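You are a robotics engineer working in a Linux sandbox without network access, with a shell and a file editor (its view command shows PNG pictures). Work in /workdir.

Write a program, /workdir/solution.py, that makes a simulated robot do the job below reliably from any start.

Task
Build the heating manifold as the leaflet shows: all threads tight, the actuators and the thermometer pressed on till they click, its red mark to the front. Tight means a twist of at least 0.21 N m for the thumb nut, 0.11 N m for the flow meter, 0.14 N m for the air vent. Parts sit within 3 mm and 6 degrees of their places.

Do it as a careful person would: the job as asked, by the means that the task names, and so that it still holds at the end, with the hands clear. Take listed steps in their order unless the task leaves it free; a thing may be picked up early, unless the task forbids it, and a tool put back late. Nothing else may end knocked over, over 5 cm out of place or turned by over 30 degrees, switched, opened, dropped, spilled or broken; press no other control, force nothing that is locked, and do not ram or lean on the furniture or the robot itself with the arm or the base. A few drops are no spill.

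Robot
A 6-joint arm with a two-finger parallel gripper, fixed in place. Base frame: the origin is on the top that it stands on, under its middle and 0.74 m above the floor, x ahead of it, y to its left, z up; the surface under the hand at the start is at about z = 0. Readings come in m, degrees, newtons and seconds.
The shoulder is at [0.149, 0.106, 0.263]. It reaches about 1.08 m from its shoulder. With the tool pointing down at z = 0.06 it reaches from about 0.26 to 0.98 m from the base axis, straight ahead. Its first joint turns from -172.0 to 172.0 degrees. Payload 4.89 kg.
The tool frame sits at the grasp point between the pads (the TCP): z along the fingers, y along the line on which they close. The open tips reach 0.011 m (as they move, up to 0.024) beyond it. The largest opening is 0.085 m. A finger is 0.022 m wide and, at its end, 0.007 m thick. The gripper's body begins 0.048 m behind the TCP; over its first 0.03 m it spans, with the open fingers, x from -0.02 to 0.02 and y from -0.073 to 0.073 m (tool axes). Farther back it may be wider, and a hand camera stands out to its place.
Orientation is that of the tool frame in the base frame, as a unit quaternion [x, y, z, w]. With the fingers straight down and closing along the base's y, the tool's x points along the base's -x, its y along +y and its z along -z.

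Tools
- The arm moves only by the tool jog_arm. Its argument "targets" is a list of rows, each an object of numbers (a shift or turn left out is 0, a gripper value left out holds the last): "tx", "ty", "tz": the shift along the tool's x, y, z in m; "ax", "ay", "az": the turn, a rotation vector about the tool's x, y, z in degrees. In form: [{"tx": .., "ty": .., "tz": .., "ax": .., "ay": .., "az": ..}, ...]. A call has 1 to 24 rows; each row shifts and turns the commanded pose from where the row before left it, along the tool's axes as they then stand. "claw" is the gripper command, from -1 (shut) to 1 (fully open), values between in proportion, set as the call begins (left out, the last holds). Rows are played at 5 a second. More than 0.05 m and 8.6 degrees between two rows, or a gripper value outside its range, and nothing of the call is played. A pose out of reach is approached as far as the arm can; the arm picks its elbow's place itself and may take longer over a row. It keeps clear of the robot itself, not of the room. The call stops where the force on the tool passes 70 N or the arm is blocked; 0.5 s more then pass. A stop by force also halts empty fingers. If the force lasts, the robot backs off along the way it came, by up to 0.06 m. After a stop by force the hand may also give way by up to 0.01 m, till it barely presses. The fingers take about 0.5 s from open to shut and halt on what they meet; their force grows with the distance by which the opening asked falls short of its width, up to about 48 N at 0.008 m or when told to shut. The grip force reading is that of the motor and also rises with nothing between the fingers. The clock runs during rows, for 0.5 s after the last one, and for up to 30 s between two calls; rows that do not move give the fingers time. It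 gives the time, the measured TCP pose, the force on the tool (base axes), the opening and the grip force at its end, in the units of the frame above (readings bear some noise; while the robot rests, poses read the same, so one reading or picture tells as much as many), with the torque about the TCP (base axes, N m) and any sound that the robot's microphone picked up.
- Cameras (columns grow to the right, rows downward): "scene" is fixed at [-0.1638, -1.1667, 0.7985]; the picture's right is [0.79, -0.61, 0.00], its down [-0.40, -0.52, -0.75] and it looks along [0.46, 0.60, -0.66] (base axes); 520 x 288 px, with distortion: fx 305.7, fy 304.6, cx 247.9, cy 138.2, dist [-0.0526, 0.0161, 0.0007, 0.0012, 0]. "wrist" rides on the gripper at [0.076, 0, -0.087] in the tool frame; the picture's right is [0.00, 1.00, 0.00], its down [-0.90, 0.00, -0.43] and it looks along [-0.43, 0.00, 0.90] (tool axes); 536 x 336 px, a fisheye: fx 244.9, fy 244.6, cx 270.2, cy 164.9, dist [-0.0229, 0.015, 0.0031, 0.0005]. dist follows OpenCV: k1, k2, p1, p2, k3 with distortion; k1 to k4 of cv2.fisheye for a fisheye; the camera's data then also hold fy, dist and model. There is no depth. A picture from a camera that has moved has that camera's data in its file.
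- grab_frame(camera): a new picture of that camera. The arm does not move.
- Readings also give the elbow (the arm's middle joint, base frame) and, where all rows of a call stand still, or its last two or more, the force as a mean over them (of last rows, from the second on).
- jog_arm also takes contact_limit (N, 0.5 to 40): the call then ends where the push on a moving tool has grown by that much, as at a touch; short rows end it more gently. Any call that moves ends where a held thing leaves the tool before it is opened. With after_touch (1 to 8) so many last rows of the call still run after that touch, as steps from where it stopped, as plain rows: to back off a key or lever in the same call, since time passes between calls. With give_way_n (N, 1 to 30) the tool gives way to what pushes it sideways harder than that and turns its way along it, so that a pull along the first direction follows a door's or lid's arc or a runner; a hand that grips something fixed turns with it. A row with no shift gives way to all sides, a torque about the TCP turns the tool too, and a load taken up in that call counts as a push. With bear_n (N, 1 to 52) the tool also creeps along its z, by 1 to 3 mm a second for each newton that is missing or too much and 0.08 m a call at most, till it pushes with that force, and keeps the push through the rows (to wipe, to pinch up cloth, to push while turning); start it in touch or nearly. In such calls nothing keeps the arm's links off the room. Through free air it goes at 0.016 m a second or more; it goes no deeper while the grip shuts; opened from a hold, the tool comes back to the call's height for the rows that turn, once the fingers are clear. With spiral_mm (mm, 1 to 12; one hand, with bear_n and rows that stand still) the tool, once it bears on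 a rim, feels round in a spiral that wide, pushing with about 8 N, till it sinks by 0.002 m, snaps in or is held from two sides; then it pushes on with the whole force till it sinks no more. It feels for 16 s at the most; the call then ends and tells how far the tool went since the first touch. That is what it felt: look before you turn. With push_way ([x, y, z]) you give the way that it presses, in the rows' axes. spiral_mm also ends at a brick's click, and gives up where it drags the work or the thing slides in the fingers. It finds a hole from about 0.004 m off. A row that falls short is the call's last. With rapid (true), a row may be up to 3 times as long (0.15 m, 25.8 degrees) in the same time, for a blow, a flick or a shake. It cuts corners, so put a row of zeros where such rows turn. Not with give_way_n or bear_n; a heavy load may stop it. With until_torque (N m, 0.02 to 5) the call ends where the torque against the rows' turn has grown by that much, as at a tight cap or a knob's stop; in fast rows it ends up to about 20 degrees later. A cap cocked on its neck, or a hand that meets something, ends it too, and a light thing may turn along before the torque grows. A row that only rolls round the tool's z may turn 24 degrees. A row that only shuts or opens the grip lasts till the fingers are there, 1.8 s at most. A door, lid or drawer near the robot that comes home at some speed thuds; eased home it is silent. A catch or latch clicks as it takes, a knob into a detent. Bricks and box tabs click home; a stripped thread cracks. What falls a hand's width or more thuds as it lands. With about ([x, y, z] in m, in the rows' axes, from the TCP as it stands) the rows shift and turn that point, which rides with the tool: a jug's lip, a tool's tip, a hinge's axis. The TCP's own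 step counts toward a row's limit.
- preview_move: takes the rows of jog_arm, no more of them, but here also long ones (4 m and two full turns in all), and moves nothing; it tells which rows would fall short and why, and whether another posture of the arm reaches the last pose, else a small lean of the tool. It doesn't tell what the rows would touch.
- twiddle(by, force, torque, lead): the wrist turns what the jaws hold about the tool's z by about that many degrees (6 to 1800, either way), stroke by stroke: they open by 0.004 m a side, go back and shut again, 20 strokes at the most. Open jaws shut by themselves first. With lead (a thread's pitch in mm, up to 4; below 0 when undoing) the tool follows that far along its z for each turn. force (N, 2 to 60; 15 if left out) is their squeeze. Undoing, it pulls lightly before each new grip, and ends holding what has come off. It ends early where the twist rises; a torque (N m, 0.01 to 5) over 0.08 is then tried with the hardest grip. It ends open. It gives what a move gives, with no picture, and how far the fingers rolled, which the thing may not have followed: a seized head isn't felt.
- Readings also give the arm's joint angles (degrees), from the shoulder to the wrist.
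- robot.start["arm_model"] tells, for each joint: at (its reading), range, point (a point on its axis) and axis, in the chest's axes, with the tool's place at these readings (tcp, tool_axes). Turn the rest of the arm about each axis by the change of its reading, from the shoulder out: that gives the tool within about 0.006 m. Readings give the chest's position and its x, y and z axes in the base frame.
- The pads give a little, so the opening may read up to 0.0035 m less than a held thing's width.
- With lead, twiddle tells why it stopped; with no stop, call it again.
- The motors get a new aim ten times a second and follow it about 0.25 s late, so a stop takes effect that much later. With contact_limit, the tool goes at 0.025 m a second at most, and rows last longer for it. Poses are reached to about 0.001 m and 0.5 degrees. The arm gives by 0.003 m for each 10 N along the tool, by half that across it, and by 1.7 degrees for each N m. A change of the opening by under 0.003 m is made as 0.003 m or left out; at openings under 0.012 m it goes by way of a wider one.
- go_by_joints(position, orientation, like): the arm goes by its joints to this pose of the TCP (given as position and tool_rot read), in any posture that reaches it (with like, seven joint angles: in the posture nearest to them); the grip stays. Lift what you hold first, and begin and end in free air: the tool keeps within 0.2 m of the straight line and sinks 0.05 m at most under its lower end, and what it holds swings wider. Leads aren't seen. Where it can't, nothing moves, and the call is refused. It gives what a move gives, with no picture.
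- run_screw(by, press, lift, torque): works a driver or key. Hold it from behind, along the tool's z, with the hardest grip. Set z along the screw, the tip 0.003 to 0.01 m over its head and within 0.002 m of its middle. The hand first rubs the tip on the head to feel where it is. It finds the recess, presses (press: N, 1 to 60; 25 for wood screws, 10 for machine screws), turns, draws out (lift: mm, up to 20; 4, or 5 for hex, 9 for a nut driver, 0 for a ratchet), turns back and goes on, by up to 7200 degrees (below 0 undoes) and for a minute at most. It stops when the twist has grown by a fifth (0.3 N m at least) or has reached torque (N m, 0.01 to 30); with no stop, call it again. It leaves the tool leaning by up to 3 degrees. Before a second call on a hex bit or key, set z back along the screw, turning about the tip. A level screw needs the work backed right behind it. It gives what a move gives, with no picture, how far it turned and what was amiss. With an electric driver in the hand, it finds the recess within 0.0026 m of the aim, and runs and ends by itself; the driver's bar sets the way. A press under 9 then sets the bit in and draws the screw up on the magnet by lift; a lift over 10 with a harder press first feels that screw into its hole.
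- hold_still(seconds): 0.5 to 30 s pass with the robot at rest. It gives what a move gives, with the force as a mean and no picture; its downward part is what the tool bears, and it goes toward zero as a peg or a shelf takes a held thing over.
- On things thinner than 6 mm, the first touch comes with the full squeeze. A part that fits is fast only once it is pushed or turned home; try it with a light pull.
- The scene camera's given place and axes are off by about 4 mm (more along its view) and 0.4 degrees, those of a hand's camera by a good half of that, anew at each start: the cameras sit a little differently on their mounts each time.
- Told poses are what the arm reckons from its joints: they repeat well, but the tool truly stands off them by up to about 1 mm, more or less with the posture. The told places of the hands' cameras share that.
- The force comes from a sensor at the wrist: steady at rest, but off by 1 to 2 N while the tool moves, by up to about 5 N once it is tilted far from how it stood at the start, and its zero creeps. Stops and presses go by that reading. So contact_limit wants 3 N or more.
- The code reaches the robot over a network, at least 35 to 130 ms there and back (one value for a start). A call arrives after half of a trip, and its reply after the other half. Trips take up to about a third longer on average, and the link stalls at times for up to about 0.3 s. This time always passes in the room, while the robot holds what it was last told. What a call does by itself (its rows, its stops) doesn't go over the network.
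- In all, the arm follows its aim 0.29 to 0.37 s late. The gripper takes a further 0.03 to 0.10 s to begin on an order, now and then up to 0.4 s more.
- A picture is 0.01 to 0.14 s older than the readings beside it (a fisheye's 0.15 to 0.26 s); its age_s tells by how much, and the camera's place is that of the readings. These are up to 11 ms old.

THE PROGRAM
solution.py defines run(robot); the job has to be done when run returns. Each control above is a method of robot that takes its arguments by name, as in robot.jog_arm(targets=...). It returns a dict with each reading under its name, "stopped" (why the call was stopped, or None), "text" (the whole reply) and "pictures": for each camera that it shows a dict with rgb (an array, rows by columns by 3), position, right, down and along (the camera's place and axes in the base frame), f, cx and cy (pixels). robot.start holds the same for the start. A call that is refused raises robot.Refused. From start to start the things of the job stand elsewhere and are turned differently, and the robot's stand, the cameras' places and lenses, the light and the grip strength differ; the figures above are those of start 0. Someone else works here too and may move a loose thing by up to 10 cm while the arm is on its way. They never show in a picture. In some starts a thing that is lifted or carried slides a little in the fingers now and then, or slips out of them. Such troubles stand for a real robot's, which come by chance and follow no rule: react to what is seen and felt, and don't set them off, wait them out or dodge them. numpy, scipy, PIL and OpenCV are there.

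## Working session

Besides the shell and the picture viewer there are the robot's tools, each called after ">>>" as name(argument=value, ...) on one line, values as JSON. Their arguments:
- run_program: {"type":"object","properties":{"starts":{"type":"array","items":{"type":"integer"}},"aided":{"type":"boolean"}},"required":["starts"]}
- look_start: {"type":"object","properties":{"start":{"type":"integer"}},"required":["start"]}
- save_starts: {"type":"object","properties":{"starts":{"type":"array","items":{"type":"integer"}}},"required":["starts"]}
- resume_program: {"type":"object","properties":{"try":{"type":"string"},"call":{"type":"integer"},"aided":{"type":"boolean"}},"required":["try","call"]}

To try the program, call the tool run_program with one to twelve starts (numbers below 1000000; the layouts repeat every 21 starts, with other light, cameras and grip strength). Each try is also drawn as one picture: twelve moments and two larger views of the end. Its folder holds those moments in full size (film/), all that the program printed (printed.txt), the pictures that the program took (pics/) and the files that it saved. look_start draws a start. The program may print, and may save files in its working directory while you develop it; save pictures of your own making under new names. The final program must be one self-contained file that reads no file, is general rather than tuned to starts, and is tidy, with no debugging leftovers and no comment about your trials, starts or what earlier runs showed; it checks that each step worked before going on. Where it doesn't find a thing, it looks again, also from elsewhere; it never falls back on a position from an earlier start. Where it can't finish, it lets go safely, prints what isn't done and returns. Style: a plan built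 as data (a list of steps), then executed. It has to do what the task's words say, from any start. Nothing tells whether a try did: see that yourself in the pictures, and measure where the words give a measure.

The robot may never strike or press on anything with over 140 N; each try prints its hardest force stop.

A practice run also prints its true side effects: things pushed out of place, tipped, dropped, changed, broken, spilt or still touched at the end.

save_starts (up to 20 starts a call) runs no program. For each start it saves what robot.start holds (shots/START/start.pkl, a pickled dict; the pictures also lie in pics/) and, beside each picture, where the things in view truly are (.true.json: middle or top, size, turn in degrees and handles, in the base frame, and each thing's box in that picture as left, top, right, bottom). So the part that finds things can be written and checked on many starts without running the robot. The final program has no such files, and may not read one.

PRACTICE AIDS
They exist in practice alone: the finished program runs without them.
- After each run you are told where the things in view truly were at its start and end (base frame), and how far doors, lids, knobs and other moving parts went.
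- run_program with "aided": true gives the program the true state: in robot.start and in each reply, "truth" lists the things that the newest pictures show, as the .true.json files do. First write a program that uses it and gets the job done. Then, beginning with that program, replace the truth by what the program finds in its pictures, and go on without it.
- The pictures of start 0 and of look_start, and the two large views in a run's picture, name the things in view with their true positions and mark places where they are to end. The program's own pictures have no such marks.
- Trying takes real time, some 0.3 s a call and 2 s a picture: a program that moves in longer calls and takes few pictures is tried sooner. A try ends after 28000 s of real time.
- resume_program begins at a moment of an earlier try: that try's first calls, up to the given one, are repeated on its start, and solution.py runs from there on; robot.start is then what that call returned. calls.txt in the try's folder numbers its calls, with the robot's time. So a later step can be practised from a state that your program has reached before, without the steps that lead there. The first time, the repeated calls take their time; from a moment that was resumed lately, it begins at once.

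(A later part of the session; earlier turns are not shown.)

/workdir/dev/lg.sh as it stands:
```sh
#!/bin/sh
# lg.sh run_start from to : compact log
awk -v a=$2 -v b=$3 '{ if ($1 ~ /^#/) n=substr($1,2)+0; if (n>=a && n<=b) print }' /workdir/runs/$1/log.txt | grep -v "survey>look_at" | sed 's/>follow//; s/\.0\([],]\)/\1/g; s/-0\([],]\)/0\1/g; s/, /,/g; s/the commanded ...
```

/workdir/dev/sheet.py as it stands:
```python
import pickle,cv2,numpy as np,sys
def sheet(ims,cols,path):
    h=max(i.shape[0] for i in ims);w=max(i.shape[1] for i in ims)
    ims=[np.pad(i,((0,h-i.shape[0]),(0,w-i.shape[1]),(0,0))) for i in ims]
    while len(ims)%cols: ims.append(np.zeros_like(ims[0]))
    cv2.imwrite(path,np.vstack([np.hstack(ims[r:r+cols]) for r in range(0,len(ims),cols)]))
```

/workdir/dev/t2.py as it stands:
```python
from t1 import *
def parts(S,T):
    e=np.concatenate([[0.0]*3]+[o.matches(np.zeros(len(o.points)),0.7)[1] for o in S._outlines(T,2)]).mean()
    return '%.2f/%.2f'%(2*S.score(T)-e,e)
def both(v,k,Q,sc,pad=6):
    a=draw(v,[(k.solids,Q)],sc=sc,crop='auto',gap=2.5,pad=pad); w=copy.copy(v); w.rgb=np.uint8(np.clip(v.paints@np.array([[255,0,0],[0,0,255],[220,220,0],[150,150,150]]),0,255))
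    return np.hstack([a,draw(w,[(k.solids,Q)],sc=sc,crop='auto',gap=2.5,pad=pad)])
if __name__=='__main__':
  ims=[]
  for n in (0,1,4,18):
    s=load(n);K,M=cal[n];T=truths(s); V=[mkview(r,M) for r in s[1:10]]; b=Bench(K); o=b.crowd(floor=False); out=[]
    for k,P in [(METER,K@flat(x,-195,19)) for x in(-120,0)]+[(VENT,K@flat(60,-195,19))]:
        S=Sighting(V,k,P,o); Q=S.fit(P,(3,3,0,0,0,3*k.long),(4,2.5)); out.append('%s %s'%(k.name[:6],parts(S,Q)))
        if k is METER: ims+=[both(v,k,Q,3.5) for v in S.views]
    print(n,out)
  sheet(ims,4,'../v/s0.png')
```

```bash
cd /workdir; cat src/50_planning.py
```

```text
# ---------------------------------------------------------------- planning moves and grasps

CAMERA, SIGHT = np.array([76.0, 0, -87]), unit(np.array([-0.36, 0, 0.93]))
STAND_OFF = 45.0
REGRASP = 60.0
Grip = namedtuple("Grip", "tool width lean cost")
Grasp = namedtuple("Grasp", "tool opening grip use")


@functools.lru_cache(None)
def hand_points(opening):
    solids = hand_solids(opening)
    fingers = [solid for solid in solids if solid.high[2] > -30]
    return skin_of(fingers, 5), skin_of([solid for solid in solids if solid not in fingers], 14)


class Body:
    """The hand at some opening with the wrist behind it, and the points of what it holds."""

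    def __init__(self, opening, load=None):
        self.fingers, self.rest = hand_points(round(opening))
        self.load = load

    def lowest(self, T):
        return min(apply(T, points)[:, 2].min() for points in (self.fingers, self.rest, self.load) if points is not None)

    def clearance(self, T, crowd, enough):
        groups = [(apply(T, self.fingers), 0), (apply(T, self.rest), 2), (Posture(T[:3, 3], T[:3, 2]).links, 60)]
        for points, margin in groups + ([] if self.load is None else [(apply(T, self.load), 0)]):
            enough = crowd.clearance(points, enough + margin) - margin
        return enough


def raised(T, height):
    """T lifted to a height, and moved toward or away from the robot as far as its reach demands."""
    T = shifted(T, Z * max(0, height - T[2, 3]))
    out = unit((T[:3, 3] - SHOULDER) * (1, 1, 0))
    for by in sorted(range(-200, 101, 10), key=abs):
        if in_reach(shifted(T, out * by)):
            return shifted(T, out * by)
    return T


def routes(start, goal, body, crowd, hub, margin):
    """Clear ways from start to goal, the lowest first: up, across and down, if need be by way of the hub."""
    def clear(a, b, need):
        return all(in_reach(T) and body.clearance(T, crowd, need + 0.1) > need for T in glide(a, b, 18, 12)[::-1])

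    leaving, arriving = (min(body.clearance(T, crowd, margin + 1) - 1, margin) for T in (start, goal))
    if np.linalg.norm((goal - start)[:2, 3]) < 40 and clear(start, goal, min(leaving, arriving)):
        yield glide(start, goal)
    least = max(T[2, 3] - body.lowest(T) for T in (start, goal)) + 70
    for by_hub, height in itertools.product((False, True), least + np.array([0, 25, 50, 75, 100, 130, 170, 220])):
        tops = [raised(start, height), raised(goal, height)]
        if by_hub:
            tops.insert(1, rolled(hub + Z * height, -Z, (roll_of(start) + roll_of(goal)) / 2))
        if (all(body.clearance(T, crowd, margin + 0.1) > margin for T in tops) and all(clear(a, b, margin) for a, b in zip(tops, tops[1:]))
                and clear(start, tops[0], min(leaving, 2)) and clear(tops[-1], goal, min(arriving, 2))):
            corners = [start] + tops + [goal]
            legs = [glide(a, b) + [b] for a, b in zip(corners, corners[1:]) if not np.allclose(a, b, atol=0.01)]
            yield sum(legs, [])[:-1] or [goal]


def vantages(point, distance, bearing, crowd):
    """Clear tool poses that have the camera look at a point, best first; bearing is the side the camera should be on."""
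    out, found = unit((point - SHOULDER) * (1, 1, 0)), []
    for lean, side, off in itertools.product((0, 15, -15, 30, -30, 45), (0, 25), range(-180, 180, 30)):
        R = swing(-Z, turn(np.cross(out, Z) * lean + out * side) @ -Z) @ turn(Z * (bearing + off)) @ np.diag([1.0, -1, -1])
        T = pose(point - R @ (CAMERA + distance * SIGHT), R)
        if reachable(T):
            found.append((abs(lean) + side + 0.4 * abs(off) + angle_between(R @ SIGHT, -Z), T))
    return (T for _, T in sorted(found, key=lambda pair: pair[0]) if Body(60).clearance(T, crowd, 21) > 20)


@functools.lru_cache(None)
def grips_of(kind):
    """The ways to hold a part: tool poses in its frame, leaning from its axis about the line that the fingers close on."""
    width, low, high = kind.hold
    grips = []
    for lean, rise, side in itertools.product((0, 6, 12, 20, 30, 40, 50, 60, 75, 90, 105, 120, 135, 150, 180), (0, 1.5, 3, 4.5, 5.5), (-1, 1)):
        sin, cos = math.sin(math.radians(lean)), math.cos(math.radians(lean))
        way, up = np.array([sin, 0, -cos]), np.array([cos, 0, sin])
        from_corner = 11 if kind.long else np.clip(0.4 * (high - low) / max(sin, 0.01), 4, 11)
        unheld = rise + from_corner * sin
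        if lean <= 60:
            tip = Z * (low + unheld) + (11 - from_corner) * up + X * 10 * sin * kind.long
        elif lean >= 120:
            tip = Z * (high - unheld) - (11 - from_corner) * up
        else:
            tip, unheld = Z * (low + high) / 2 + way * (6 - rise), 0
        if (lean <= 40 and high - low - rise >= 4 + 2 * sin) if kind.long else high - low - unheld >= 3:
            tool = pose(tip - way * tip_reach(width), np.array([np.cross(side * Y, way), side * Y, way]).T)
            grips.append(Grip(tool, width, lean, lean + 4 * rise + (15 if side > 0 and lean else 0)))
    if kind is STRAP:
        grips += [grip._replace(tool=shifted(grip.tool, X * off), cost=grip.cost + abs(off) / 2) for grip in grips for off in (-45, -28, -12, 12, 28, 45)]
    if kind.reversible:
        for side in (-1, 1):
            tool = pose(kind.middle - X * (2 + tip_reach(high)), np.array([side * Y, side * Z, X]).T)
            grips.append(Grip(tool, high, 90, 120))
    return grips


def spins(step):
    return [flat(0, 0, 0, angle) for angle in range(0, 360, step or 15)]


def plan_grasp(thing, bench, now, cost_of_use, instead_of=None):
    """The best way to take a part; cost_of_use(grip) tells what it costs to go on with that hold (None: it can't be used)."""
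    around = Crowd(bench.crowd(without=[thing, instead_of], floor=False).solids + placed([TABLE, BOARD], shifted(bench.kit, -Z)))
    everything = Crowd(around.solids + placed(thing.kind.solids, thing.T))
    options, uses, best = [], {}, (np.inf, None)
    for (k, grip), spin in itertools.product(enumerate(grips_of(thing.kind)), spins(180 * thing.kind.long)):
        T = thing.T @ spin @ grip.tool
        if T[2, 2] < -0.45:
            key = len(options) if thing.kind.symmetry else k
            options.append((grip.cost + 0.4 * angle_between(T[:3, 2], -Z), T, grip._replace(tool=spin @ grip.tool), key))
    for cost, T, grip, key in sorted(options, key=lambda option: option[0]):
        if cost >= best[0]:
            break
        approach = [T @ pose(-Z * back) for back in (0, 12, 28, STAND_OFF)]
        if uses.get(key, 0) is None or not all(reachable(P) for P in (T, approach[-1], shifted(T, Z * 20))):
            continue
        cost += 0.02 * abs(roll_of(T) - roll_of(now))
        room = Body(grip.width).clearance(T, around, 8) if cost < best[0] else 0
        for gap in (7, 4) if room > 1.5 else ():
            space = min(Body(grip.width + 2 * gap).clearance(P, everything, 6) for P in approach)
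            if space > 1.5 and Body(grip.width).clearance(shifted(T, Z * 20), around, 2) > 1.5:
                if key not in uses:
                    uses[key] = cost_of_use(grip)
                if uses[key] is not None:
                    total = cost + uses[key] + 3 * (7 - gap) + 4 * max(0, min(gap, 5) - space)
                    best = min(best, (total, Grasp(T, grip.width + 2 * gap, grip, uses[key])), key=lambda pair: pair[0])
                break
    return best[1]


def plan_placing(in_hand, width, places, lift, crowd, roll):
    """The cost and the tool pose for bringing a held part straight down from lift to the best of some places, or (None, None)."""
    options, best = [], (np.inf, None)
    for place in places:
        T = place @ inverse(in_hand)
        if T[2, 2] < -0.45 and reachable(T) and reachable(shifted(T, Z * lift)):
            options.append((0.03 * abs(roll_of(T) - roll), T))
    for cost, T in sorted(options, key=lambda option: option[0]):
        if cost >= best[0]:
            break
        space = 6
        for height in np.linspace(0, lift, math.ceil(lift / 15) + 1):
            if space > 1.5:
                space = Body(width + 8).clearance(shifted(T, Z * height), crowd, space)
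        if space > 1.5:
            best = min(best, (cost + 3 * (6 - space), T), key=lambda pair: pair[0])
    return best if best[1] is not None else (None, None)


def rests_for(kind, tool):
    """How a part may be put down with a hold, as pairs of a cost and its rotation, the best first."""
    way = tool[:3, 2]
    axis = unit(np.cross(way, Z)) if abs(way[2]) < 0.99 else tool[:3, 1]
    rests = [(tilt, turn(axis * side * tilt)) for tilt in kind.rests for side in (-1, 1)[:1 + bool(tilt)]]
    return sorted(((REGRASP + tilt + 0.3 * angle_between(R @ way, -Z), R) for tilt, R in rests if (R @ way)[2] < -0.47), key=lambda pair: pair[0])


def plan_resting(thing, in_hand, width, bench, now, cost_of_use):
    """Tool poses for putting a held part down where it can be taken with a better hold."""
    kind, crowd = thing.kind, bench.crowd(without=[thing])
    spots = bench.free_spots(kind.radius, bench.crowd(without=[thing], floor=False))
    for (cost, R), spot in itertools.product(rests_for(kind, inverse(in_hand)), spots[:40:2]):
        places = [bench.resting(kind, pose(spot + Z * 15) @ spin @ pose(-R @ kind.middle, R)) for spin in spins(30)]
        T = plan_placing(in_hand, width, places, 30, crowd, roll_of(now))[1]
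        if T is None:
            continue
        if R[2, 2] < 0.1:
            grasp = plan_grasp(Thing(kind, T @ in_hand), bench, T, cost_of_use, thing)
            if grasp is None or grasp.use > REGRASP + 80:
                continue
        yield T
```

```bash
cd /workdir; cat src/60_job.py; cat dev/vw.py dev/ed.py
```

```text
# ---------------------------------------------------------------- the job

LOOKOUTS = ((450, -300, 480), (300, -550, 480), (550, 50, 480), (400, 350, 480))
SURVEYS = ((90, ((0, 420), (0, 220), (-150, -20), (-150, -300), (70, -300))),
           (180, ((100, -450), (-200, -450), (-280, -150), (0, -120), (-250, 250), (100, 400))))
HOVER = 18.0
ATTEMPTS = 7


class Job:
    def __init__(self, robot):
        self.arm, self.bench = Arm(robot), None
        self.held, self.in_hand, self.width = None, None, None

    # ---- getting about and looking around

    def travel(self, goal, opening=None):
        load = None if self.held is None else apply(self.in_hand, self.held.kind.skin[::3])
        body = Body(max(self.arm.opening, opening or 0), load)
        for margin in (15, 5):
            for poses in routes(self.arm.aim, goal, body, self.bench.crowd(without=[self.held]), apply(self.bench.kit, -40 * X), margin):
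                if self.arm.can_follow(poses):
                    return self.arm.follow(poses, opening)
        raise Setback("there is no clear way")

    def look_at(self, point, distance, bearing, opening=0):
        """A view of a point in a list, which is empty if the camera can't get there."""
        for T in itertools.islice(vantages(point, distance, bearing, self.bench.crowd()), 3):
            try:
                self.travel(T, opening)
                return [self.arm.look()]
            except Setback:
                continue
        return []

    def find_kit(self):
        """Finds the plate from high up and measures it from close by. Returns the close views."""
        arm = self.arm
        arm.swing_to(max(arm.reply["joint angles"][0], -80))
        arm.follow(glide(arm.aim, raised(arm.aim, 400)), opening=0, rest=0)
        for lookout in LOOKOUTS:
            arm.follow(glide(arm.aim, rolled(np.array(lookout, float), -Z, 0)))
            rough = find_plate([arm.look()])
            if rough is None or not in_reach(rolled(apply(rough, Z * 340), -Z, 0)):
                continue
            arm.follow(glide(arm.aim, rolled(apply(rough, Z * 340), -Z, -45)))
            kit = find_plate([arm.look()])
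            if kit is not None and np.linalg.norm(kit[:3, 3] - rough[:3, 3]) < 40:
                break
        else:
            raise Setback("the base plate is nowhere to be seen")
        arm.follow(glide(arm.aim, rolled(apply(kit, Z * 150), -Z, -135)))
        views = [arm.look()]
        for roll in (-45, 45, 135):
            arm.roll_to(roll)
            views.append(arm.look())
        sighting = Sighting(views, PLATE, kit, Crowd(ROBOT_STAND), most=4)
        kit = max((sighting.fit(T, (8, 8, 0, 0, 0, 3), (10, 6, 3)) for T in both_ways(PLATE, [kit])), key=sighting.score)
        kit, arm.mount = calibrate(views, kit)
        self.bench = Bench(kit)
        return views

    def survey(self, wanted, views=()):
        """Looks over the table, and again from elsewhere, till the wanted parts are known."""
        bench = self.bench
        for bearing, spots in SURVEYS:
            views = list(views) + sum((self.look_at(apply(bench.kit, (x, y, 20)), 330, heading(bench.kit[:3, 0]) + bearing) for x, y in spots), [])
            bench.search(views, wanted)
            if not bench.missing(wanted):
                return

    def lose(self, thing, point):
        """Forgets where a part was, and searches for it around a point."""
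        self.bench.things.remove(thing)
        x, y = apply(inverse(self.bench.kit), point)[:2]
        bearing = heading(self.arm.aim[:3, 0])
        views = sum((self.look_at(point * (1, 1, 0), 290, bearing + by) for by in (0, 100)), [])
        self.bench.search(views, {thing.kind: PARTS[thing.kind]}, ((x - 200, x + 200), (y - 200, y + 200)))

    # ---- taking and putting

    def placing(self, step, thing, in_hand, width):
        """The cost and the tool pose for bringing a part to its halt with a given hold, or (None, None)."""
        if angle_between(in_hand[:3, 2], -Z) > step.kind.most_lean + (3 if self.held else 0):
            return None, None
        places = [shifted(self.seat(step), Z * step.halt) @ spin for spin in spins(step.kind.symmetry)]
        return plan_placing(in_hand, width, places, step.entry - step.halt + HOVER, self.bench.crowd(without=[thing]),
                            -60 if isinstance(step.finish, Screw) else roll_of(self.arm.aim))

    def cost_of_use(self, step, thing, grip):
        """What it takes to go on with a hold: setting the part in place, or else putting it down to take it anew."""
        cost = self.placing(step, thing, inverse(grip.tool), grip.width)[0]
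        return cost if cost is not None else next((cost for cost, _ in rests_for(thing.kind, grip.tool)), None)

    def approach(self, step, thing):
        """Brings the open hand before a part and makes sure of how that lies. Returns the grasp, or None if there is none."""
        arm, views = self.arm, []
        for _ in range(6):
            grasp = plan_grasp(thing, self.bench, arm.aim, functools.partial(self.cost_of_use, step, thing))
            if grasp is not None:
                before = grasp.tool @ pose(-Z * STAND_OFF)
                off = inverse(arm.aim) @ before
                there = np.linalg.norm(off[:3, 3]) < 10 and np.linalg.norm(turn_of(off[:3, :3])) < 20
            if len(views) < 2 and (grasp is None or views and thing.tilt > 10):
                views += self.look_at(thing.middle, 175, heading(arm.aim[:3, 0]) + 100 * len(views))
            elif grasp is None:
                return None
            elif views and there:
                if np.linalg.norm(off[:3, 3]) > 2 or np.linalg.norm(turn_of(off[:3, :3])) > 2 or abs(arm.opening - grasp.opening) > 3:
                    arm.follow(glide(arm.aim, before), grasp.opening)
                return grasp
            else:
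                self.travel(before, grasp.opening)
                views.append(arm.look())
            if views and not self.bench.refresh(thing, views):
                self.lose(thing, thing.middle)
                raise Setback("it isn't where it was")
        return None

    def take(self, thing, grasp):
        arm, way, self.width = self.arm, grasp.tool[:3, 2], grasp.grip.width
        tips = apply(grasp.tool, Body(self.width).fingers)
        to_ground = np.min(tips[:, 2] - self.bench.supports.tops(tips, tips[:, 2].min() + 2)) < 3
        if arm.advance(grasp.tool, way, 8, 4 * to_ground) < 3:
            arm.claw(self.width - thing.kind.squeeze)
        if not arm.holds(self.width):
            arm.claw(grasp.opening)
            arm.withdraw(grasp.tool @ pose(-Z * STAND_OFF))
            raise Setback("the fingers missed it")
        self.held, self.in_hand = thing, pose((inverse(arm.T) @ grasp.tool)[:3, 3] * (1, 0, 1)) @ inverse(grasp.grip.tool)
        arm.follow([shifted(arm.aim, Z * height) for height in (4, 10, 20)], rest=0)

    def fetch(self, step):
        if not self.bench.loose(step.kind):
            self.survey({step.kind: PARTS[step.kind]})
        for thing in self.bench.loose(step.kind):
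            grasp = self.approach(step, thing)
            if grasp is not None:
                return self.take(thing, grasp)
        raise Setback("there is none that the hand can get at")

    def let_go(self, lift):
        here = self.arm.T
        self.held.T, self.held = here @ self.in_hand, None
        self.arm.claw(self.width + 8)
        self.arm.withdraw(shifted(here, Z * lift))

    def put_down(self, step):
        """Puts the held part on a free place, as upright as may be."""
        thing = self.held
        for T in plan_resting(thing, self.in_hand, self.width, self.bench, self.arm.aim, functools.partial(self.cost_of_use, step, thing)):
            self.travel(shifted(T, Z * 20))
            self.arm.feel_to(shifted(T, -Z * 12))
            self.let_go(30)
            if thing.tilt < 65 and 0 in thing.kind.rests:
                thing.T = self.bench.resting(thing.kind, pose(thing.T[:3, 3], swing(thing.T[:3, 2], Z) @ thing.T[:3, :3]))
            return
        raise Setback("there is no place to put it down")

    def check_hold(self, view):
        """Corrects the part's pose in the hand from a picture."""
        kind, T = self.held.kind, view.tool @ self.in_hand
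        if not self.arm.holds(self.width):
            raise Setback("it slipped out of the fingers")
        sighting = Sighting([view], kind, T, Crowd(ROBOT_STAND))
        T = sighting.fit(T, (1.5, 1, 0.5, 0.1, 1, 0.1), (4, 2.5), view.tool[:3, :3])
        if kind is THERMOMETER:
            marked = toward_mark(view, T)
            T = T if marked is None else marked
        self.in_hand, self.held.T = inverse(view.tool) @ T, T

    def check_host(self, step, view):
        """Corrects the pose of what a part goes onto from a picture."""
        host = self.host(step)
        sighting = Sighting([view], host.kind, host.T, self.bench.crowd(without=[host], floor=False))
        host.T = sighting.fit(host.T, (1.5, 1.5, 0.2, 0, 0, 0.5), (4, 2.5))

    def insert(self, step):
        """Brings the held part over its seat and down to its halt. False if that can't be done with this hold."""
        arm, depth = self.arm, step.entry - step.halt
        for looks in range(4):
            goal = self.placing(step, self.held, self.in_hand, self.width)[1]
            if goal is None:
                return False
            hover = shifted(goal, Z * (depth + HOVER))
            off = inverse(arm.aim) @ hover
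            if looks and np.linalg.norm(off[:3, 3]) < 3 and np.linalg.norm(turn_of(off[:3, :3])) < 5:
                break
            self.travel(hover)
            view = arm.look()
            self.check_hold(view)
            self.check_host(step, view)
        if arm.advance(goal, -Z, depth + 3.5, 3, self.in_hand[:3, 3]) > 3:
            arm.press(10, spiral_mm=3)
            arm.feel_to(shifted(arm.aim, Z * (goal[2, 3] - 3 - arm.aim[2, 3])))
        if arm.T[2, 3] - goal[2, 3] > 3:
            arm.withdraw(shifted(arm.T, Z * (hover[2, 3] - arm.T[2, 3])))
            raise Setback("it doesn't go in")
        return True

    # ---- making fast

    def reach_down(self, point, opening, roll):
        """Comes straight down till the finger tips are at a point. Returns how far above it a touch stopped them."""
        goal = rolled(point + Z * tip_reach(opening), -Z, roll)
        self.travel(shifted(goal, Z * 35), opening)
        return self.arm.advance(goal, -Z, 14)

    def screw(self, step, thing):
        arm, (width, low, _) = self.arm, thing.kind.hold
        if self.held and (angle_between(self.in_hand[:3, 2], -Z) > 4 or np.linalg.norm(self.in_hand[:2, 3]) > 2):
            self.let_go(35)
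        if not self.held and self.reach_down(shifted(self.seat(step), Z * (step.halt + low + 1))[:3, 3], width + 10, -60) > 3:
            arm.withdraw(shifted(arm.T, Z * 35))
            raise Setback("the fingers met something")
        self.held = None
        for _ in range(math.ceil(step.halt / step.finish.lead / 2.5) + 1):
            text = arm.twiddle(by=900, force=15, torque=step.finish.torque, lead=step.finish.lead)["text"]
            if "stopped" in text:
                break
        arm.claw(width + 10)
        arm.withdraw(shifted(arm.T, Z * 50))
        if "rose to the torque" not in text:
            raise Setback("it doesn't come tight")

    def press(self, step, thing):
        arm = self.arm
        arm.sounds = ""
        if self.held:
            arm.press(20)
            self.let_go(45)
        if "snap" not in arm.sounds:
            self.reach_down(apply(self.seat(step), Z * thing.kind.skin[:, 2].max()), 0, roll_of(arm.aim))
            above = shifted(arm.T, Z * 35)
            for force in step.finish.forces:
                if "snap" not in arm.sounds:
                    arm.press(force)
            arm.withdraw(above)
        if "snap" not in arm.sounds:
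            raise Setback("it doesn't click")

    def confirm(self, step, thing):
        view = self.arm.look()
        start = min((self.seat(step) @ spin for spin in spins(step.kind.symmetry)), key=lambda T: -T[:3, 0] @ thing.T[:3, 0])
        sighting = Sighting([view], step.kind, start, self.bench.crowd(without=[thing], floor=False))
        thing.T = sighting.fit(start, (1.5, 1.5, 0, 0, 0, 1), (4, 2.5)) if step.kind.long else start
        self.bench.mark_fitted(thing)

    # ---- the steps

    def host(self, step):
        return next(thing for thing in [self.bench.plate] + self.bench.things if thing.kind is step.host)

    def seat(self, step):
        return self.host(step).T @ step.seat

    def attempt(self, step):
        """One go at a step. False if the part had to be put down first."""
        if self.held is None:
            self.fetch(step)
        thing = self.held
        if not self.insert(step):
            self.put_down(step)
            return False
        if isinstance(step.finish, Screw):
            self.screw(step, thing)
        elif isinstance(step.finish, Press):
            self.press(step, thing)
        else:
            self.let_go(step.entry + HOVER + 10)
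        self.confirm(step, thing)
        return True

    def recover(self):
        arm = self.arm
        if self.held is not None and not arm.holds(self.width):
            thing, self.held = self.held, None
            point = apply(arm.T @ self.in_hand, thing.kind.middle)
            arm.claw(self.width + 6)
            arm.withdraw(shifted(arm.T, Z * 25))
            self.lose(thing, point)

    def do(self, step):
        """Tries a step till it is done. Tells whether it is."""
        for _ in range(ATTEMPTS):
            try:
                self.recover()
                if self.attempt(step):
                    return True
            except Setback as setback:
                print(f"{step.kind.name}: {setback}")
        return False


def run(robot):
    job = Job(robot)
    job.survey(PARTS, job.find_kit())
    for step in PLAN:
        if not job.do(step):
            print("Not done:", step.kind.name)
            break
    job.arm.follow(glide(job.arm.aim, raised(job.arm.aim, 260)))
from t2 import *
KIND={k.name:k for k in WANT}
class Run:
    def __init__(s,name):
        s.dir=glob.glob(f'/workdir/runs/{name}')[0]; s.recs=pickle.load(open(s.dir+'/views.pkl','rb')); s.files=sorted(glob.glob(s.dir+'/pics/*_wrist.png'),key=lambda f:int(f.split('/')[-1].split('_')[0]))[1:]; assert len(s.files)==len(s.recs),(len(s.files),len(s.recs))
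    def view(s,i):
        r=s.recs[i]; p=dict(r['pic']); p['rgb']=cv2.imread(s.files[i])[...,::-1].copy()
        m=next((q['mount'] for q in s.recs[i:] if q['kit'] is not None),r['mount'])
        return View(p,m,r['tool'],r['opening'])
    def bench(s,i):
        r=s.recs[i]; b=Bench(r['kit']); b.plate.T=r['plate']
        for k,T,f,h in r['things']:
            t=Thing(KIND[k],T); t.fitted=f; t.held=h; b.things.append(t)
        return b
    def target(s,i,b):
        r=s.recs[i]; aim=apply(r['tool'],(0,0,70)); return min([t for t in b.things if t.kind is PLAN[r['step']].kind],key=lambda t:np.linalg.norm(t.middle-aim))
def sub(f,a,b):
    f='/workdir/src/'+f if '/' not in f else f
    s=open(f).read(); assert s.count(a)==1,(f,s.count(a),a); open(f,'w').write(s.replace(a,b,1))
def cut(f,a,b,new):
    """replace from the start of a up to the start of b"""
    f='/workdir/src/'+f if '/' not in f else f
    s=open(f).read(); assert s.count(a)==1,(f,s.count(a),a); i=s.index(a); j=len(s) if b is None else s.index(b,i); open(f,'w').write(s[:i]+new+s[j:])
```

```bash
cd /workdir; cat dev/t2.py dev/lib.py | head -120; ls runs; ls runs/015_start7 runs/015_start7/film
```

```text
from t1 import *
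def parts(S,T):
    e=np.concatenate([[0.0]*3]+[o.matches(np.zeros(len(o.points)),0.7)[1] for o in S._outlines(T,2)]).mean()
    return '%.2f/%.2f'%(2*S.score(T)-e,e)
def both(v,k,Q,sc,pad=6):
    a=draw(v,[(k.solids,Q)],sc=sc,crop='auto',gap=2.5,pad=pad); w=copy.copy(v); w.rgb=np.uint8(np.clip(v.paints@np.array([[255,0,0],[0,0,255],[220,220,0],[150,150,150]]),0,255))
    return np.hstack([a,draw(w,[(k.solids,Q)],sc=sc,crop='auto',gap=2.5,pad=pad)])
if __name__=='__main__':
  ims=[]
  for n in (0,1,4,18):
    s=load(n);K,M=cal[n];T=truths(s); V=[mkview(r,M) for r in s[1:10]]; b=Bench(K); o=b.crowd(floor=False); out=[]
    for k,P in [(METER,K@flat(x,-195,19)) for x in(-120,0)]+[(VENT,K@flat(60,-195,19))]:
        S=Sighting(V,k,P,o); Q=S.fit(P,(3,3,0,0,0,3*k.long),(4,2.5)); out.append('%s %s'%(k.name[:6],parts(S,Q)))
        if k is METER: ims+=[both(v,k,Q,3.5) for v in S.views]
    print(n,out)
  sheet(ims,4,'../v/s0.png')
import glob,pickle,sys,time,os
for _f in sorted(glob.glob('/workdir/src/*.py')): exec(compile(open(_f).read(),_f,'exec'))
from sheet import sheet
def shots(run): return pickle.load(open(sorted(glob.glob(f'/workdir/runs/{run}*/shots.pkl'))[0],'rb'))
def mkview(r,mount=None):
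    st=r.get('state'); pic=r['pictures']['wrist']
    if st: return View(pic,mount,pose(np.array(st['position'])*1000,Rotation.from_quat(st['tool_rot']).as_matrix()),st['opening']*1000)
    v=View(pic); cam=pose((76,0,-87),np.array([[0,1,0],[-.9019,0,-.432],[-.432,0,.9019]]).T)
    return View(pic,mount,v.told@inverse(cam),85)
def draw(view,items,sc=3,crop=None,cover=(),mask=False,gap=1.5,title=None,pad=15):
    im=view.rgb[...,::-1].copy()
    if mask: im[view.usable==0]=im[view.usable==0]//2+np.uint8([80,0,0])
    im=cv2.resize(im,None,fx=sc,fy=sc,interpolation=cv2.INTER_CUBIC); allp=[]
    for solids,T in items:
        o=Outline(view,solids,T,2,gap,cover); w=o.matches(np.zeros(len(o.points)),0.7)[1]; allp.append(o.pixels)
        for p,k in zip(o.pixels,w): cv2.circle(im,tuple(np.round((p+.5)*sc-.5).astype(int)),1,(0,255,0) if k>0.4 else (255,0,255),-1)
    if crop=='auto':
        a=np.vstack(allp) if allp else []
        if len(a)==0: return np.zeros((10,10,3),np.uint8)
        lo=np.maximum(a.min(0)-pad,0).astype(int);hi=(a.max(0)+pad).astype(int); crop=(lo[1],hi[1],lo[0],hi[0])
    if crop: im=im[int(crop[0]*sc):int(crop[1]*sc),int(crop[2]*sc):int(crop[3]*sc)].copy()
    if title: cv2.putText(im,title,(3,14),0,0.5,(0,255,255),1)
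    return im
def fitdims(views,model,P,free,sig=2.0,gap=1.5,cams=0.3,rounds=((5,(2.5,2,1.5)),(3,(1.5,1,1)),(2,(0.8,0.7,0.6))),mount=False,verbose=True):
    """model(P)-> solids in base frame"""
    P=dict(P);n=len(free);I=np.eye(4)
    def pts(solids,v):
        return [apply(s.at,s.edges(apply(inverse(s.at),v.eye),g)[0]) for s,g in solids]
    for reach,widths in rounds:
        S=model(P); outs=[Outline(v,S,I,reach,gap) for v in views]
        # per-parameter displacement of samples, with counts held fixed
        import builtins
        g=globals(); old=g['spread']; disp=[]
        for v,o in zip(views,outs):
            counts=[]
            def rec(a,b,gp):
                r=old(a,b,gp); counts.append(len(r)); return r
            g['spread']=rec; p0=np.vstack(pts([(s,gap) for s in S if s.drawn],v)); d=[]
            for k in free:
                it=iter(counts)
                def rep(a,b,gp):
                    m=next(it); return a+(np.arange(m)+.5)*(b-a)/m
                g['spread']=rep; Q=dict(P);Q[k]+=1e-3
                d.append((np.vstack(pts([(s,gap) for s in model(Q) if s.drawn],v))-p0)[o.keep]/1e-3)
            disp.append(np.array(d).reshape(n,-1,3))
        g['spread']=old
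        def cam(v,i,x): return v.T@nudged(I,x[n:n+6])@nudged(I,np.r_[x[n+6+3*i:n+9+3*i],0,0,0])
        def misses(x):
            return [np.sum((v.project(o.points+np.tensordot(x[:n],d,1),cam(v,i,x))-o.pixels)*o.normals,-1) for i,(v,o,d) in enumerate(zip(views,outs,disp))]
        x=solve(outs,misses,[sig]*n+([2,2,2,.3,.3,.3] if mount else [0]*6)+[cams/5]*3*len(views),widths)
        for k,d in zip(free,x): P[k]+=d
        for i,v in enumerate(views): v.T=cam(v,i,x); v.eye=v.T[:3,3]
    if verbose: print({k:round(float(P[k]),2) for k in free})
    return P
002_start1
003_start0
004_start0
005_start0
006_start0
007_start0
008_start0
009_start0
010_start1
010_start4
010_start5
010_start9
011_start0
011_start11
011_start13
011_start15
011_start17
011_start18
011_start19
011_start2
011_start3
011_start5
011_start6
011_start7
012_start13
013_start0
013_start2
014_start0
014_start7
015_start0
015_start1
015_start13
015_start2
015_start4
015_start5
015_start7
015_start9
runs/015_start7:
calls.txt
film
film.png
log.txt
pics
printed.txt
solution.py
views.pkl

runs/015_start7/film:
00_0s.png
01_30s.png
02_73s.png
03_99s.png
04_127s.png
05_160s.png
06_326s.png
07_510s.png
08_729s.png
09_928s.png
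10_1302s.png
11_1450s.png
```

```bash
cd /workdir; grep -n "STEP 13" runs/015_start1/log.txt; awk '/STEP 13/{f=1} f' runs/015_start1/log.txt | grep -v PREVIEW | sed 's/>follow//; s/\.0\([],]\)/\1/g; s/, /,/g' | cut -c1-190 | head -60
```

```text
366:STEP 13 thermometer cpu 26
STEP 13 thermometer cpu 26
 #317 t1079 fetch>approach>travel [120.2,-194.7,165.8] r-101 l0 F [1,-2,-0] w54.8/0 
 #318 t1081 fetch>approach>travel [119.8,-194.5,98.2] r-101 l0 F [1,-2,0] w54.8/0 
 #319 look 55 fetch>approach
  refresh thermometer 0.67 [120,-195,28] no truth
 #321 t1086 fetch>approach>travel [119.9,-194.4,97.8] r65 l0 F [-0,-1,1] w54.8/0 
 #322 look 56 fetch>approach
  refresh thermometer 0.69 [120,-195,28] no truth
 #324 t1093 fetch>approach>travel [120.1,-194.4,97.9] r-116 l0 F [1,-0,0] w54.8/0 
 #325 look 57 fetch>approach
  refresh thermometer 0.68 [120,-195,28] no truth
 #327 t1099 fetch>approach>travel [120.2,-194.3,97.9] r50 l0 F [1,-1,-0] w54.8/0 
 #328 look 58 fetch>approach
  refresh thermometer 0.68 [120,-195,28] no truth
 #330 t1105 fetch>approach>travel [120.3,-194.3,98] r-130 l0 F [0,-1,-0] w54.8/0 
 #331 look 59 fetch>approach
  refresh thermometer 0.66 [120,-195,28] no truth
 #333 t1111 fetch>approach>travel [120.4,-194.1,97.9] r35 l0 F [0,-1,0] w54.8/0 
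 #334 look 60 fetch>approach
  refresh thermometer 0.63 [120,-196,28] no truth
SAYS thermometer: there is none that the hand can get at
 #336 t1118 fetch>approach>travel [120.1,-194.6,98.4] r-146 l0 F [1,-1,0] w54.8/0 
 #337 look 61 fetch>approach
  refresh thermometer 0.70 [121,-195,28] no truth
 #339 t1124 fetch>approach>travel [120.2,-194.4,98.3] r19 l0 F [1,-1,0] w54.8/0 
 #340 look 62 fetch>approach
  refresh thermometer 0.73 [120,-196,28] no truth
 #342 t1130 fetch>approach>travel [120.3,-194.5,97.9] r-146 l0 F [1,-1,0] w54.8/0 
 #343 look 63 fetch>approach
  refresh thermometer 0.72 [121,-195,28] no truth
 #345 t1136 fetch>approach>travel [120.4,-194.4,98.2] r19 l0 F [1,-2,0] w54.8/0 
 #346 look 64 fetch>approach
  refresh thermometer 0.72 [121,-195,28] no truth
 #348 t1142 fetch>approach>travel [120.6,-194.4,98.4] r-145 l0 F [1,-1,-0] w54.8/0 
 #349 look 65 fetch>approach
  refresh thermometer 0.72 [121,-195,28] no truth
 #351 t1148 fetch>approach>travel [120,-193.8,98] r19 l0 F [1,-2,0] w54.8/0 
 #352 look 66 fetch>approach
  refresh thermometer 0.72 [121,-195,28] no truth
SAYS thermometer: there is none that the hand can get at
 #354 t1154 fetch>approach>travel [120.4,-194.5,98.2] r-145 l0 F [0,-2,-0] w54.8/0 
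 #355 look 67 fetch>approach
  refresh thermometer 0.70 [121,-195,28] no truth
 #357 t1159 fetch>approach>travel [120.5,-194.5,98.3] r20 l0 F [0,-1,1] w54.8/0 
 #358 look 68 fetch>approach
  refresh thermometer 0.73 [121,-196,28] no truth
 #360 t1165 fetch>approach>travel [120,-194.3,98.4] r-146 l0 F [0,-2,-0] w54.8/0 
 #361 look 69 fetch>approach
  refresh thermometer 0.72 [120,-195,28] no truth
 #363 t1171 fetch>approach>travel [120,-194.1,98.4] r19 l0 F [1,-1,0] w54.8/0 
 #364 look 70 fetch>approach
  refresh thermometer 0.72 [120,-195,28] no truth
 #366 t1177 fetch>approach>travel [120.2,-194.1,98.4] r-146 l0 F [1,-2,-1] w54.8/0 
 #367 look 71 fetch>approach
  refresh thermometer 0.71 [121,-195,28] no truth
 #369 t1183 fetch>approach>travel [120.2,-194,97.8] r20 l0 F [0,-1,-0] w54.8/0 
 #370 look 72 fetch>approach
  refresh thermometer 0.71 [121,-195,28] no truth
SAYS thermometer: there is none that the hand can get at
 #372 t1189 fetch>approach>travel [120.1,-194.6,98.6] r-146 l0 F [1,-1,-0] w54.8/0 
```

```bash
cd /workdir; dev/lg.sh 015_start7 95 135 | grep -v PREVIEW; echo ....; dev/lg.sh 015_start7 296 350 | grep -v PREVIEW
```

```text
 #95 t134 fetch>take>advance>feel_to [-62.9,404.9,48.9] r-47 l20 F [-1,1,1] w37.6/0 
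 #96 t136 fetch>take>advance>feel_to [-65.3,405.4,41.4] r-47 l20 F [-1,2,1] w37.6/0 
 #97 t138 fetch>take>claw [-65.3,405.6,41.5] r-47 l20 F [0,2,2] w24.0/32 
 #98 t139 fetch>take [-65.6,405.4,61.5] r-47 l20 F [0,2,-1] w24.0/32 
  took lean 20 cost 26.0 in hand [6.6,0,33.8]
 #100 t142 insert>travel [16,113.8,137.5] r-61 l20 F [-1,2,-1] w24.0/32 
 #101 look 24 insert
  hold [6.3,0.5,33.7] lean 20.1 true-est [-0.9,-0.2,-0.4] tilt 0/0
  host [0.07,-0.55,0.2] 0.03 no truth
 #102 t143 insert>advance>feel_to [17.8,113.9,130.4] r-61 l20 F [-1,2,0] w24.0/32 
 #103 t145 insert>advance>feel_to [17.7,114.2,128.4] r-61 l20 F [-1,1,0] w24.0/32 
 #104 t148 insert>advance>feel_to [17.8,114.2,98.5] r-61 l20 F [0,1,1] w24.0/32 stopped in row 15: touch
 #105 t150 let_go>claw [17.9,114.3,98.4] r-61 l20 F [0,1,0] w32.4/0 
 #106 t151 let_go>withdraw [17.8,114.4,148.4] r-61 l20 F [0,2,1] w32.4/0 
 #107 look 25 confirm
  confirm true-est [-0.6,-0.7,0.3] tilt 0/0
STEP 3 clamp strap cpu 15
 #109 t155 fetch>approach>travel [122.2,434,84.4] r8 l4 F [0,0,0] w38.4/0 
 #110 look 26 fetch>approach
  refresh clamp strap 0.00 [125,428,16] true-est [5.6,80,-9.3] tilt 5/0
 #112 t157 fetch>approach>lose>look_at>travel [101.8,446.2,183.8] r6 l0 F [0,0,-1] w0.0/27 
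 #113 look 27 fetch>approach>lose>look_at
 #115 t160 fetch>approach>lose>look_at>travel [110.5,403,183.7] r-99 l0 F [0,0,0] w0.0/27 
 #116 look 28 fetch>approach>lose>look_at
  search 2 missing [] clamp  0.83 [131,508,7] t3
SAYS clamp strap: it isn't where it was
 #118 t164 fetch>approach>travel [129.1,505.1,73.3] r-9 l4 F [0,0,0] w38.0/0 
 #119 look 29 fetch>approach
  refresh clamp strap 0.88 [130,509,7] true-est [0,-0.6,-0.5] tilt 4/0
 #120 t167 fetch>take>advance>feel_to [129.7,505.9,43.4] r-9 l4 F [0,0,0] w38.0/0 
 #121 t168 fetch>take>advance>feel_to [128.9,506.5,39.1] r-9 l4 F [0,0,0] w38.0/0 
 #122 t169 fetch>take>advance>feel_to [130.6,506.9,39.2] r-9 l4 F [0,0,0] w38.0/0 
 #123 t170 fetch>take>advance>feel_to [129,506.8,36.1] r-10 l5 F [0,0,0] w38.0/0 
 #124 t172 fetch>take>advance>feel_to [129.4,507.6,25] r-10 l5 F [0,0,0] w38.0/0 
 #125 t174 fetch>take>claw [129.8,507.8,25.2] r-9 l5 F [0,0,2] w24.0/31 
 #126 t175 fetch>take [129,507.8,44] r-10 l5 F [0,0,-2] w24.0/31 
  took lean 0 cost 0 in hand [-0.1,0,24]
 #128 t180 insert>travel [2.7,-116.8,129.3] r-79 l0 F [-1,0,0] w24.0/30 
 #129 look 30 insert
  hold [-0.3,0.7,24.5] lean 0.4 true-est [-0.2,-0.8,-1.2] tilt 1/4
  host [-0.15,0.38,0.47] -0.11 no truth
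 #130 t182 insert>advance>feel_to [-1.1,-115.2,126.6] r-79 l1 F [0,0,0] w24.0/30 
 #131 t183 insert>advance>feel_to [-0.9,-115.3,122.6] r-79 l0 F [0,0,0] w24.0/31 
 #132 t184 insert>advance>feel_to [0.5,-114.9,121.5] r-78 l0 F [-1,0,-1] w24.0/31 
 #133 t185 insert>advance>feel_to [-0.9,-115.5,120.3] r-79 l0 F [0,0,-1] w24.0/31 
 #134 t188 insert>advance>feel_to [-0.9,-115.2,95.3] r-79 l0 F [0,0,1] w24.0/31 stopped in row 13: touch
 #135 t190 let_go>claw [-0.9,-115.2,95.2] r-79 l0 F [0,0,1] w32.4/0 
....
 #296 look 56 fetch>approach
  refresh air vent 0.73 [60,-195,48] no truth
 #297 t960 fetch>take>advance>feel_to [60.1,-195.1,89.2] r44 l0 F [0,0,0] w44.0/0 
 #298 t962 fetch>take>advance>feel_to [60.2,-195.5,73.8] r44 l0 F [0,0,1] w44.0/0 
 #299 t964 fetch>take>claw [60.1,-195.5,74] r44 l0 F [0,0,1] w29.6/36 
 #300 t966 fetch>take [60,-195.2,94.1] r44 l0 F [0,0,-1] w29.6/36 
  took lean 0 cost 0 in hand [0.5,0,55.1]
 #302 t971 insert>travel [-43.5,74.5,160.3] r-64 l0 F [1,0,-1] w29.6/36 
 #303 look 57 insert
  hold [1.1,0.5,55.3] lean 1.4 no truth
  host [-45.55,0.15,41.25] 89.91 true-est [0.2,-0.1,-2.2] tilt 0/0
 #304 t973 insert>advance>feel_to [-45.8,74.9,152.9] r-65 l1 F [0,0,-1] w29.6/36 
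 #305 t974 insert>advance>feel_to [-45.7,75.4,144.6] r-65 l1 F [0,0,1] w29.6/36 stopped in row 5: touch
 #306 t980 insert>press [-45.9,75.5,144.6] r-66 l2 F [1,1,7] w29.6/37 the tool went since the first touch: [-0.0002,0.0001,0] ; stopped in row 5: it sank and bears again,or is held from two sides; 
 #307 t981 insert>feel_to [-45.9,75.5,144.6] r-66 l2 F [0,0,1] w29.6/36 stopped in row 3: touch
 #308 t982 insert>withdraw [-45.9,75.3,160.5] r-66 l2 F [0,-1,-1] w29.6/36 
SAYS air vent: it doesn't go in
 #310 t984 insert>travel [-45.5,74.1,160.4] r-65 l1 F [0,0,-1] w29.6/36 
 #311 look 58 insert
  hold [2.3,0.6,54.8] lean 3.2 no truth
  host [-45.55,0.66,41.33] 89.88 true-est [0.2,-0.7,-2.3] tilt 0/0
 #312 t985 insert>advance>feel_to [-46.4,75.6,152.5] r-67 l3 F [0,0,-1] w29.6/36 
 #313 t986 insert>advance>feel_to [-46.3,75.8,148.5] r-66 l3 F [0,0,-1] w29.6/36 
 #314 t987 insert>advance>feel_to [-47,74.9,147.4] r-67 l3 F [1,0,-1] w29.6/36 
 #315 t989 insert>advance>feel_to [-45.5,75,145.8] r-66 l3 F [0,0,0] w29.6/36 
 #316 t990 insert>advance>feel_to [-45.9,75.7,145.1] r-66 l3 F [0,0,0] w29.6/36 stopped in row 2: touch
 #317 t996 insert>press [-46.2,75.8,145] r-66 l4 F [1,0,7] w29.6/36 the tool went since the first touch: [-0.0004,0.0001,-0.0001] ; stopped in row 5: it sank and bears again,or is held from two sides;
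 #318 t998 insert>feel_to [-46.2,75.8,145] r-66 l4 F [1,0,1] w29.6/36 stopped in row 3: touch
 #319 t999 insert>withdraw [-46.5,75.9,160.3] r-66 l4 F [0,0,-1] w29.6/37 
SAYS air vent: it doesn't go in
 #321 t1000 insert>travel [-46.9,75,160.1] r-66 l3 F [0,0,-1] w29.6/36 
 #322 look 59 insert
  hold [3.8,0.8,54.6] lean 5.1 no truth
  host [-45.53,0.83,41.48] 89.86 true-est [0.2,-0.8,-2.5] tilt 0/0
 #323 t1002 insert>advance>feel_to [-46.6,75.3,152.2] r-67 l5 F [0,-1,-1] w29.6/37 
 #324 t1003 insert>advance>feel_to [-46.6,76.1,145.2] r-67 l5 F [0,0,0] w29.6/37 stopped in row 5: touch
 #325 t1021 insert>press [-47.9,77.8,144.8] r-67 l5 F [1,0,6] w29.6/36 the tool went since the first touch: [-0.0013,0.002,-0.0005]
 #326 t1022 insert>feel_to [-47.9,77.8,144.8] r-67 l5 F [2,3,2] w29.6/36 stopped in row 3: touch
 #327 t1023 insert>withdraw [-49.4,75.4,159.6] r-67 l4 F [1,0,-1] w29.6/36 
 #328 t1024 insert>withdraw [-47.8,78.1,160.9] r-67 l6 F [0,0,-1] w29.6/36 
SAYS air vent: it doesn't go in
 #330 t1026 insert>travel [-46.7,76,160.5] r-67 l5 F [0,0,-1] w29.6/36 
 #331 look 60 insert
  hold [4.8,0.6,54.5] lean 6.2 no truth
  host [-46.74,3.01,41.57] 89.86 true-est [-0.6,-1,-2.6] tilt 0/0
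 #333 t1028 put_down>travel [-226.4,51.4,73.9] r-76 l7 F [0,0,-1] w29.6/36 
 #334 t1031 put_down>feel_to [-226.1,51.3,59.4] r-76 l7 F [0,0,0] w29.6/36 stopped in row 8: touch
 #335 t1032 put_down>let_go>claw [-226.1,51.3,59.4] r-76 l7 F [0,0,0] w38.8/0 
 #336 t1033 put_down>let_go>withdraw [-225.9,51.7,88.9] r-76 l7 F [1,0,0] w38.8/0 
 #338 t1035 fetch>approach>travel [-224.5,51.6,99.4] r-72 l0 F [0,0,0] w44.8/0 
 #339 look 61 fetch>approach
  refresh air vent 0.62 [-223,50,29] no truth
 #340 t1037 fetch>approach [-223,49.1,99.3] r-72 l0 F [0,0,0] w44.8/0 
 #341 t1039 fetch>take>advance>feel_to [-222.5,49.7,70] r-72 l0 F [0,0,0] w44.8/0 
 #342 t1040 fetch>take>advance>feel_to [-223.3,50.3,65.9] r-72 l0 F [0,0,1] w44.8/0 
 #343 t1041 fetch>take>advance>feel_to [-222.3,49.6,64.8] r-72 l0 F [0,0,0] w44.8/0 
 #344 t1042 fetch>take>advance>feel_to [-223.4,50,62.7] r-72 l0 F [0,0,0] w44.8/0 
 #345 t1044 fetch>take>advance>feel_to [-223.5,49.7,54.9] r-72 l0 F [0,0,0] w44.8/0 
 #346 t1046 fetch>take>claw [-223.5,49.8,55] r-72 l0 F [0,0,1] w29.6/30 
 #347 t1047 fetch>take [-223.4,49.9,75.4] r-72 l0 F [0,0,-1] w29.6/30 
  took lean 0 cost 0 in hand [-0.6,0,55.1]
 #349 t1049 insert>travel [-46.7,78,160.2] r-65 l0 F [0,0,-1] w29.6/29 
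 #350 look 62 insert
  hold [-1.6,0.7,54.7] lean 1.8 no truth
  host [-46.38,2.56,41.68] 89.83 true-est [-1,-0.6,-2.7] tilt 0/0
```

```bash
cd /workdir; dev/lg.sh 015_start0 76 92 | grep -v PREVIEW; echo ....; dev/lg.sh 015_start4 76 114 | grep -v PREVIEW; grep -h "hardest\|force stop" runs/015_*/printed.txt runs/015_*/calls.txt | head
```

```text
 #76 t115 let_go>withdraw [17.8,114.6,147.8] r-61 l20 F [0,0,0] w32.5/0 
 #77 look 19 confirm
  confirm true-est [-0.5,0.9,0.6] tilt 0/0
STEP 3 clamp strap cpu 13
 #79 t118 fetch>approach>travel [63,453.1,83.7] r-54 l11 F [1,0,1] w38.4/0 
 #80 look 20 fetch>approach
  refresh clamp strap 0.82 [63,439,14] true-est [-0.9,0.5,-0.8] tilt 9/6
 #81 t119 fetch>approach [65.1,449.7,82.4] r-56 l9 F [0,0,0] w38.4/0 
 #82 t121 fetch>take>advance>feel_to [63.5,445.1,51.5] r-56 l9 F [0,0,0] w38.4/0 
 #83 t122 fetch>take>advance>feel_to [64.7,444.3,49.3] r-56 l9 F [0,0,0] w38.4/0 
 #84 t123 fetch>take>advance>feel_to [64.6,444.4,47.3] r-57 l9 F [0,0,0] w38.4/0 
 #85 t124 fetch>take>advance>feel_to [63.2,444.2,45.3] r-57 l9 F [0,0,0] w38.4/0 
 #86 t126 fetch>take>advance>feel_to [62.4,442.4,34.4] r-57 l9 F [1,0,0] w38.4/0 
 #87 t127 fetch>take>claw [63.4,441.4,37.7] r-57 l8 F [-1,5,9] w24.0/48 stopped in row 2: the force on the tool passed its limit at 108 N (the readings are from after the stop); 
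 #88 t129 fetch>take [62.5,442,57.8] r-58 l8 F [1,0,-1] w24.0/48 
  took lean 0 cost 12 in hand [-0.9,0,30.2]
 #90 t133 insert>travel [-1.8,-113.3,140.6] r-79 l0 F [0,0,-1] w24.0/47 
 #91 look 21 insert
  hold [-1.7,0.3,29.9] lean 1.1 true-est [-0.9,0.6,0.1] tilt 1/5
  host [0.21,0.53,0.09] -0.12 no truth
 #92 t134 insert>advance>feel_to [-0.2,-115.5,131.9] r-79 l1 F [0,0,-1] w24.0/47 
....
 #77 t120 fetch>approach>travel [-53.2,410,80.2] r-34 l31 F [-1,-1,1] w37.4/0 
 #78 look 19 fetch>approach
  refresh clamp strap 0.90 [-82,405,18] true-est [-1.1,-0.1,0.7] tilt 0/0
 #79 t122 fetch>approach [-49.3,404.9,84.3] r-45 l20 F [0,0,1] w37.4/0 
 #80 t124 fetch>take>advance>feel_to [-59.9,406,55.6] r-46 l20 F [0,-1,1] w37.4/0 
 #81 t125 fetch>take>advance>feel_to [-61,405.1,52.7] r-47 l20 F [0,0,1] w37.4/0 
 #82 t126 fetch>take>advance>feel_to [-61.1,405.2,50.4] r-47 l20 F [-1,0,1] w37.4/0 
 #83 t128 fetch>take>advance>feel_to [-61.8,405.8,49.3] r-47 l20 F [-1,-1,1] w37.4/0 
 #84 t129 fetch>take>advance>feel_to [-66,406.2,37.8] r-47 l20 F [0,-1,1] w37.4/0 
 #85 t131 fetch>take>claw [-66.1,406.4,39.2] r-47 l20 F [0,0,5] w24.1/34 stopped in row 2: the force on the tool passed its limit at 70 N (the readings are from after the stop); 
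 #86 t133 fetch>take [-66,406.2,58.1] r-47 l20 F [0,0,-1] w24.1/34 
  took lean 20 cost 26.0 in hand [5.3,0,30.9]
 #88 t136 insert>travel [15.5,114.9,135.5] r-62 l20 F [0,-1,0] w24.1/34 
 #89 look 20 insert
  hold [5.7,0,30.7] lean 19.7 true-est [-0.9,0.5,1.2] tilt 0/0
  host [0.25,-0.1,0.17] 0.06 no truth
 #90 t137 insert>advance>feel_to [15.5,115.4,129.1] r-62 l20 F [0,-1,0] w24.1/34 
 #91 t138 insert>advance>feel_to [16.3,114.8,125.1] r-62 l19 F [0,0,0] w24.1/34 
 #92 t140 insert>advance>feel_to [16.3,114.9,123.2] r-61 l20 F [0,0,0] w24.1/34 
 #93 t141 insert>advance>feel_to [15.2,115.5,122] r-62 l19 F [0,0,0] w24.1/34 
 #94 t144 insert>advance>feel_to [15.6,115.3,95.5] r-62 l20 F [0,0,1] w24.1/34 stopped in row 13: touch
 #95 t145 let_go>claw [15.6,115.3,95.5] r-62 l20 F [-1,-1,1] w32.4/0 
 #96 t147 let_go>withdraw [15.4,115.4,145] r-62 l20 F [0,0,0] w32.4/0 
 #97 look 21 confirm
  confirm true-est [-1.2,0.3,0.4] tilt 0/0
STEP 3 clamp strap cpu 18
 #99 t150 fetch>approach>travel [107.9,439.5,84.6] r9 l7 F [0,-1,0] w38.5/0 
 #100 look 22 fetch>approach
  refresh clamp strap 0.80 [112,431,15] true-est [-0.6,-1.3,-1.6] tilt 5/6
 #102 t152 fetch>approach>travel [111.1,429.7,83.3] r3 l3 F [-1,0,0] w38.5/0 
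 #103 look 23 fetch>approach
  refresh clamp strap 0.80 [112,431,13] true-est [-0.6,-0.5,-0.2] tilt 6/6
 #104 t153 fetch>approach [108.8,436.3,83.2] r8 l6 F [0,-1,0] w38.5/0 
 #105 t156 fetch>take>advance>feel_to [109.3,434.7,53] r7 l6 F [0,-1,0] w38.5/0 
 #106 t157 fetch>take>advance>feel_to [109.9,433.3,51] r8 l6 F [0,-1,0] w38.5/0 
 #107 t158 fetch>take>advance>feel_to [110.4,434.5,48.1] r8 l6 F [0,-1,0] w38.5/0 
 #108 t159 fetch>take>advance>feel_to [109.8,433.3,46] r7 l6 F [0,-1,0] w38.5/0 
 #109 t161 fetch>take>advance>feel_to [110,432.2,35.8] r7 l6 F [0,-2,1] w38.5/0 stopped in row 6: touch
 #110 t162 fetch>take>claw [110.2,431.6,38.2] r7 l6 F [0,1,5] w24.1/32 stopped in row 2: the force on the tool passed its limit at 70 N (the readings are from after the stop); 
 #111 t163 fetch>take [110,432,57.5] r7 l6 F [0,-1,-1] w24.1/32 
  took lean 0 cost 18.0 in hand [0.5,0,31.3]
 #113 t168 insert>travel [0.6,-115,139.2] r-79 l0 F [0,-1,-1] w24.1/32 
 #114 look 24 insert
  hold [-0.3,0.5,31] lean 0.3 true-est [-0.3,-0.3,-0.5] tilt 0/1
  host [0.01,0.38,0.4] -0.04 no truth
```

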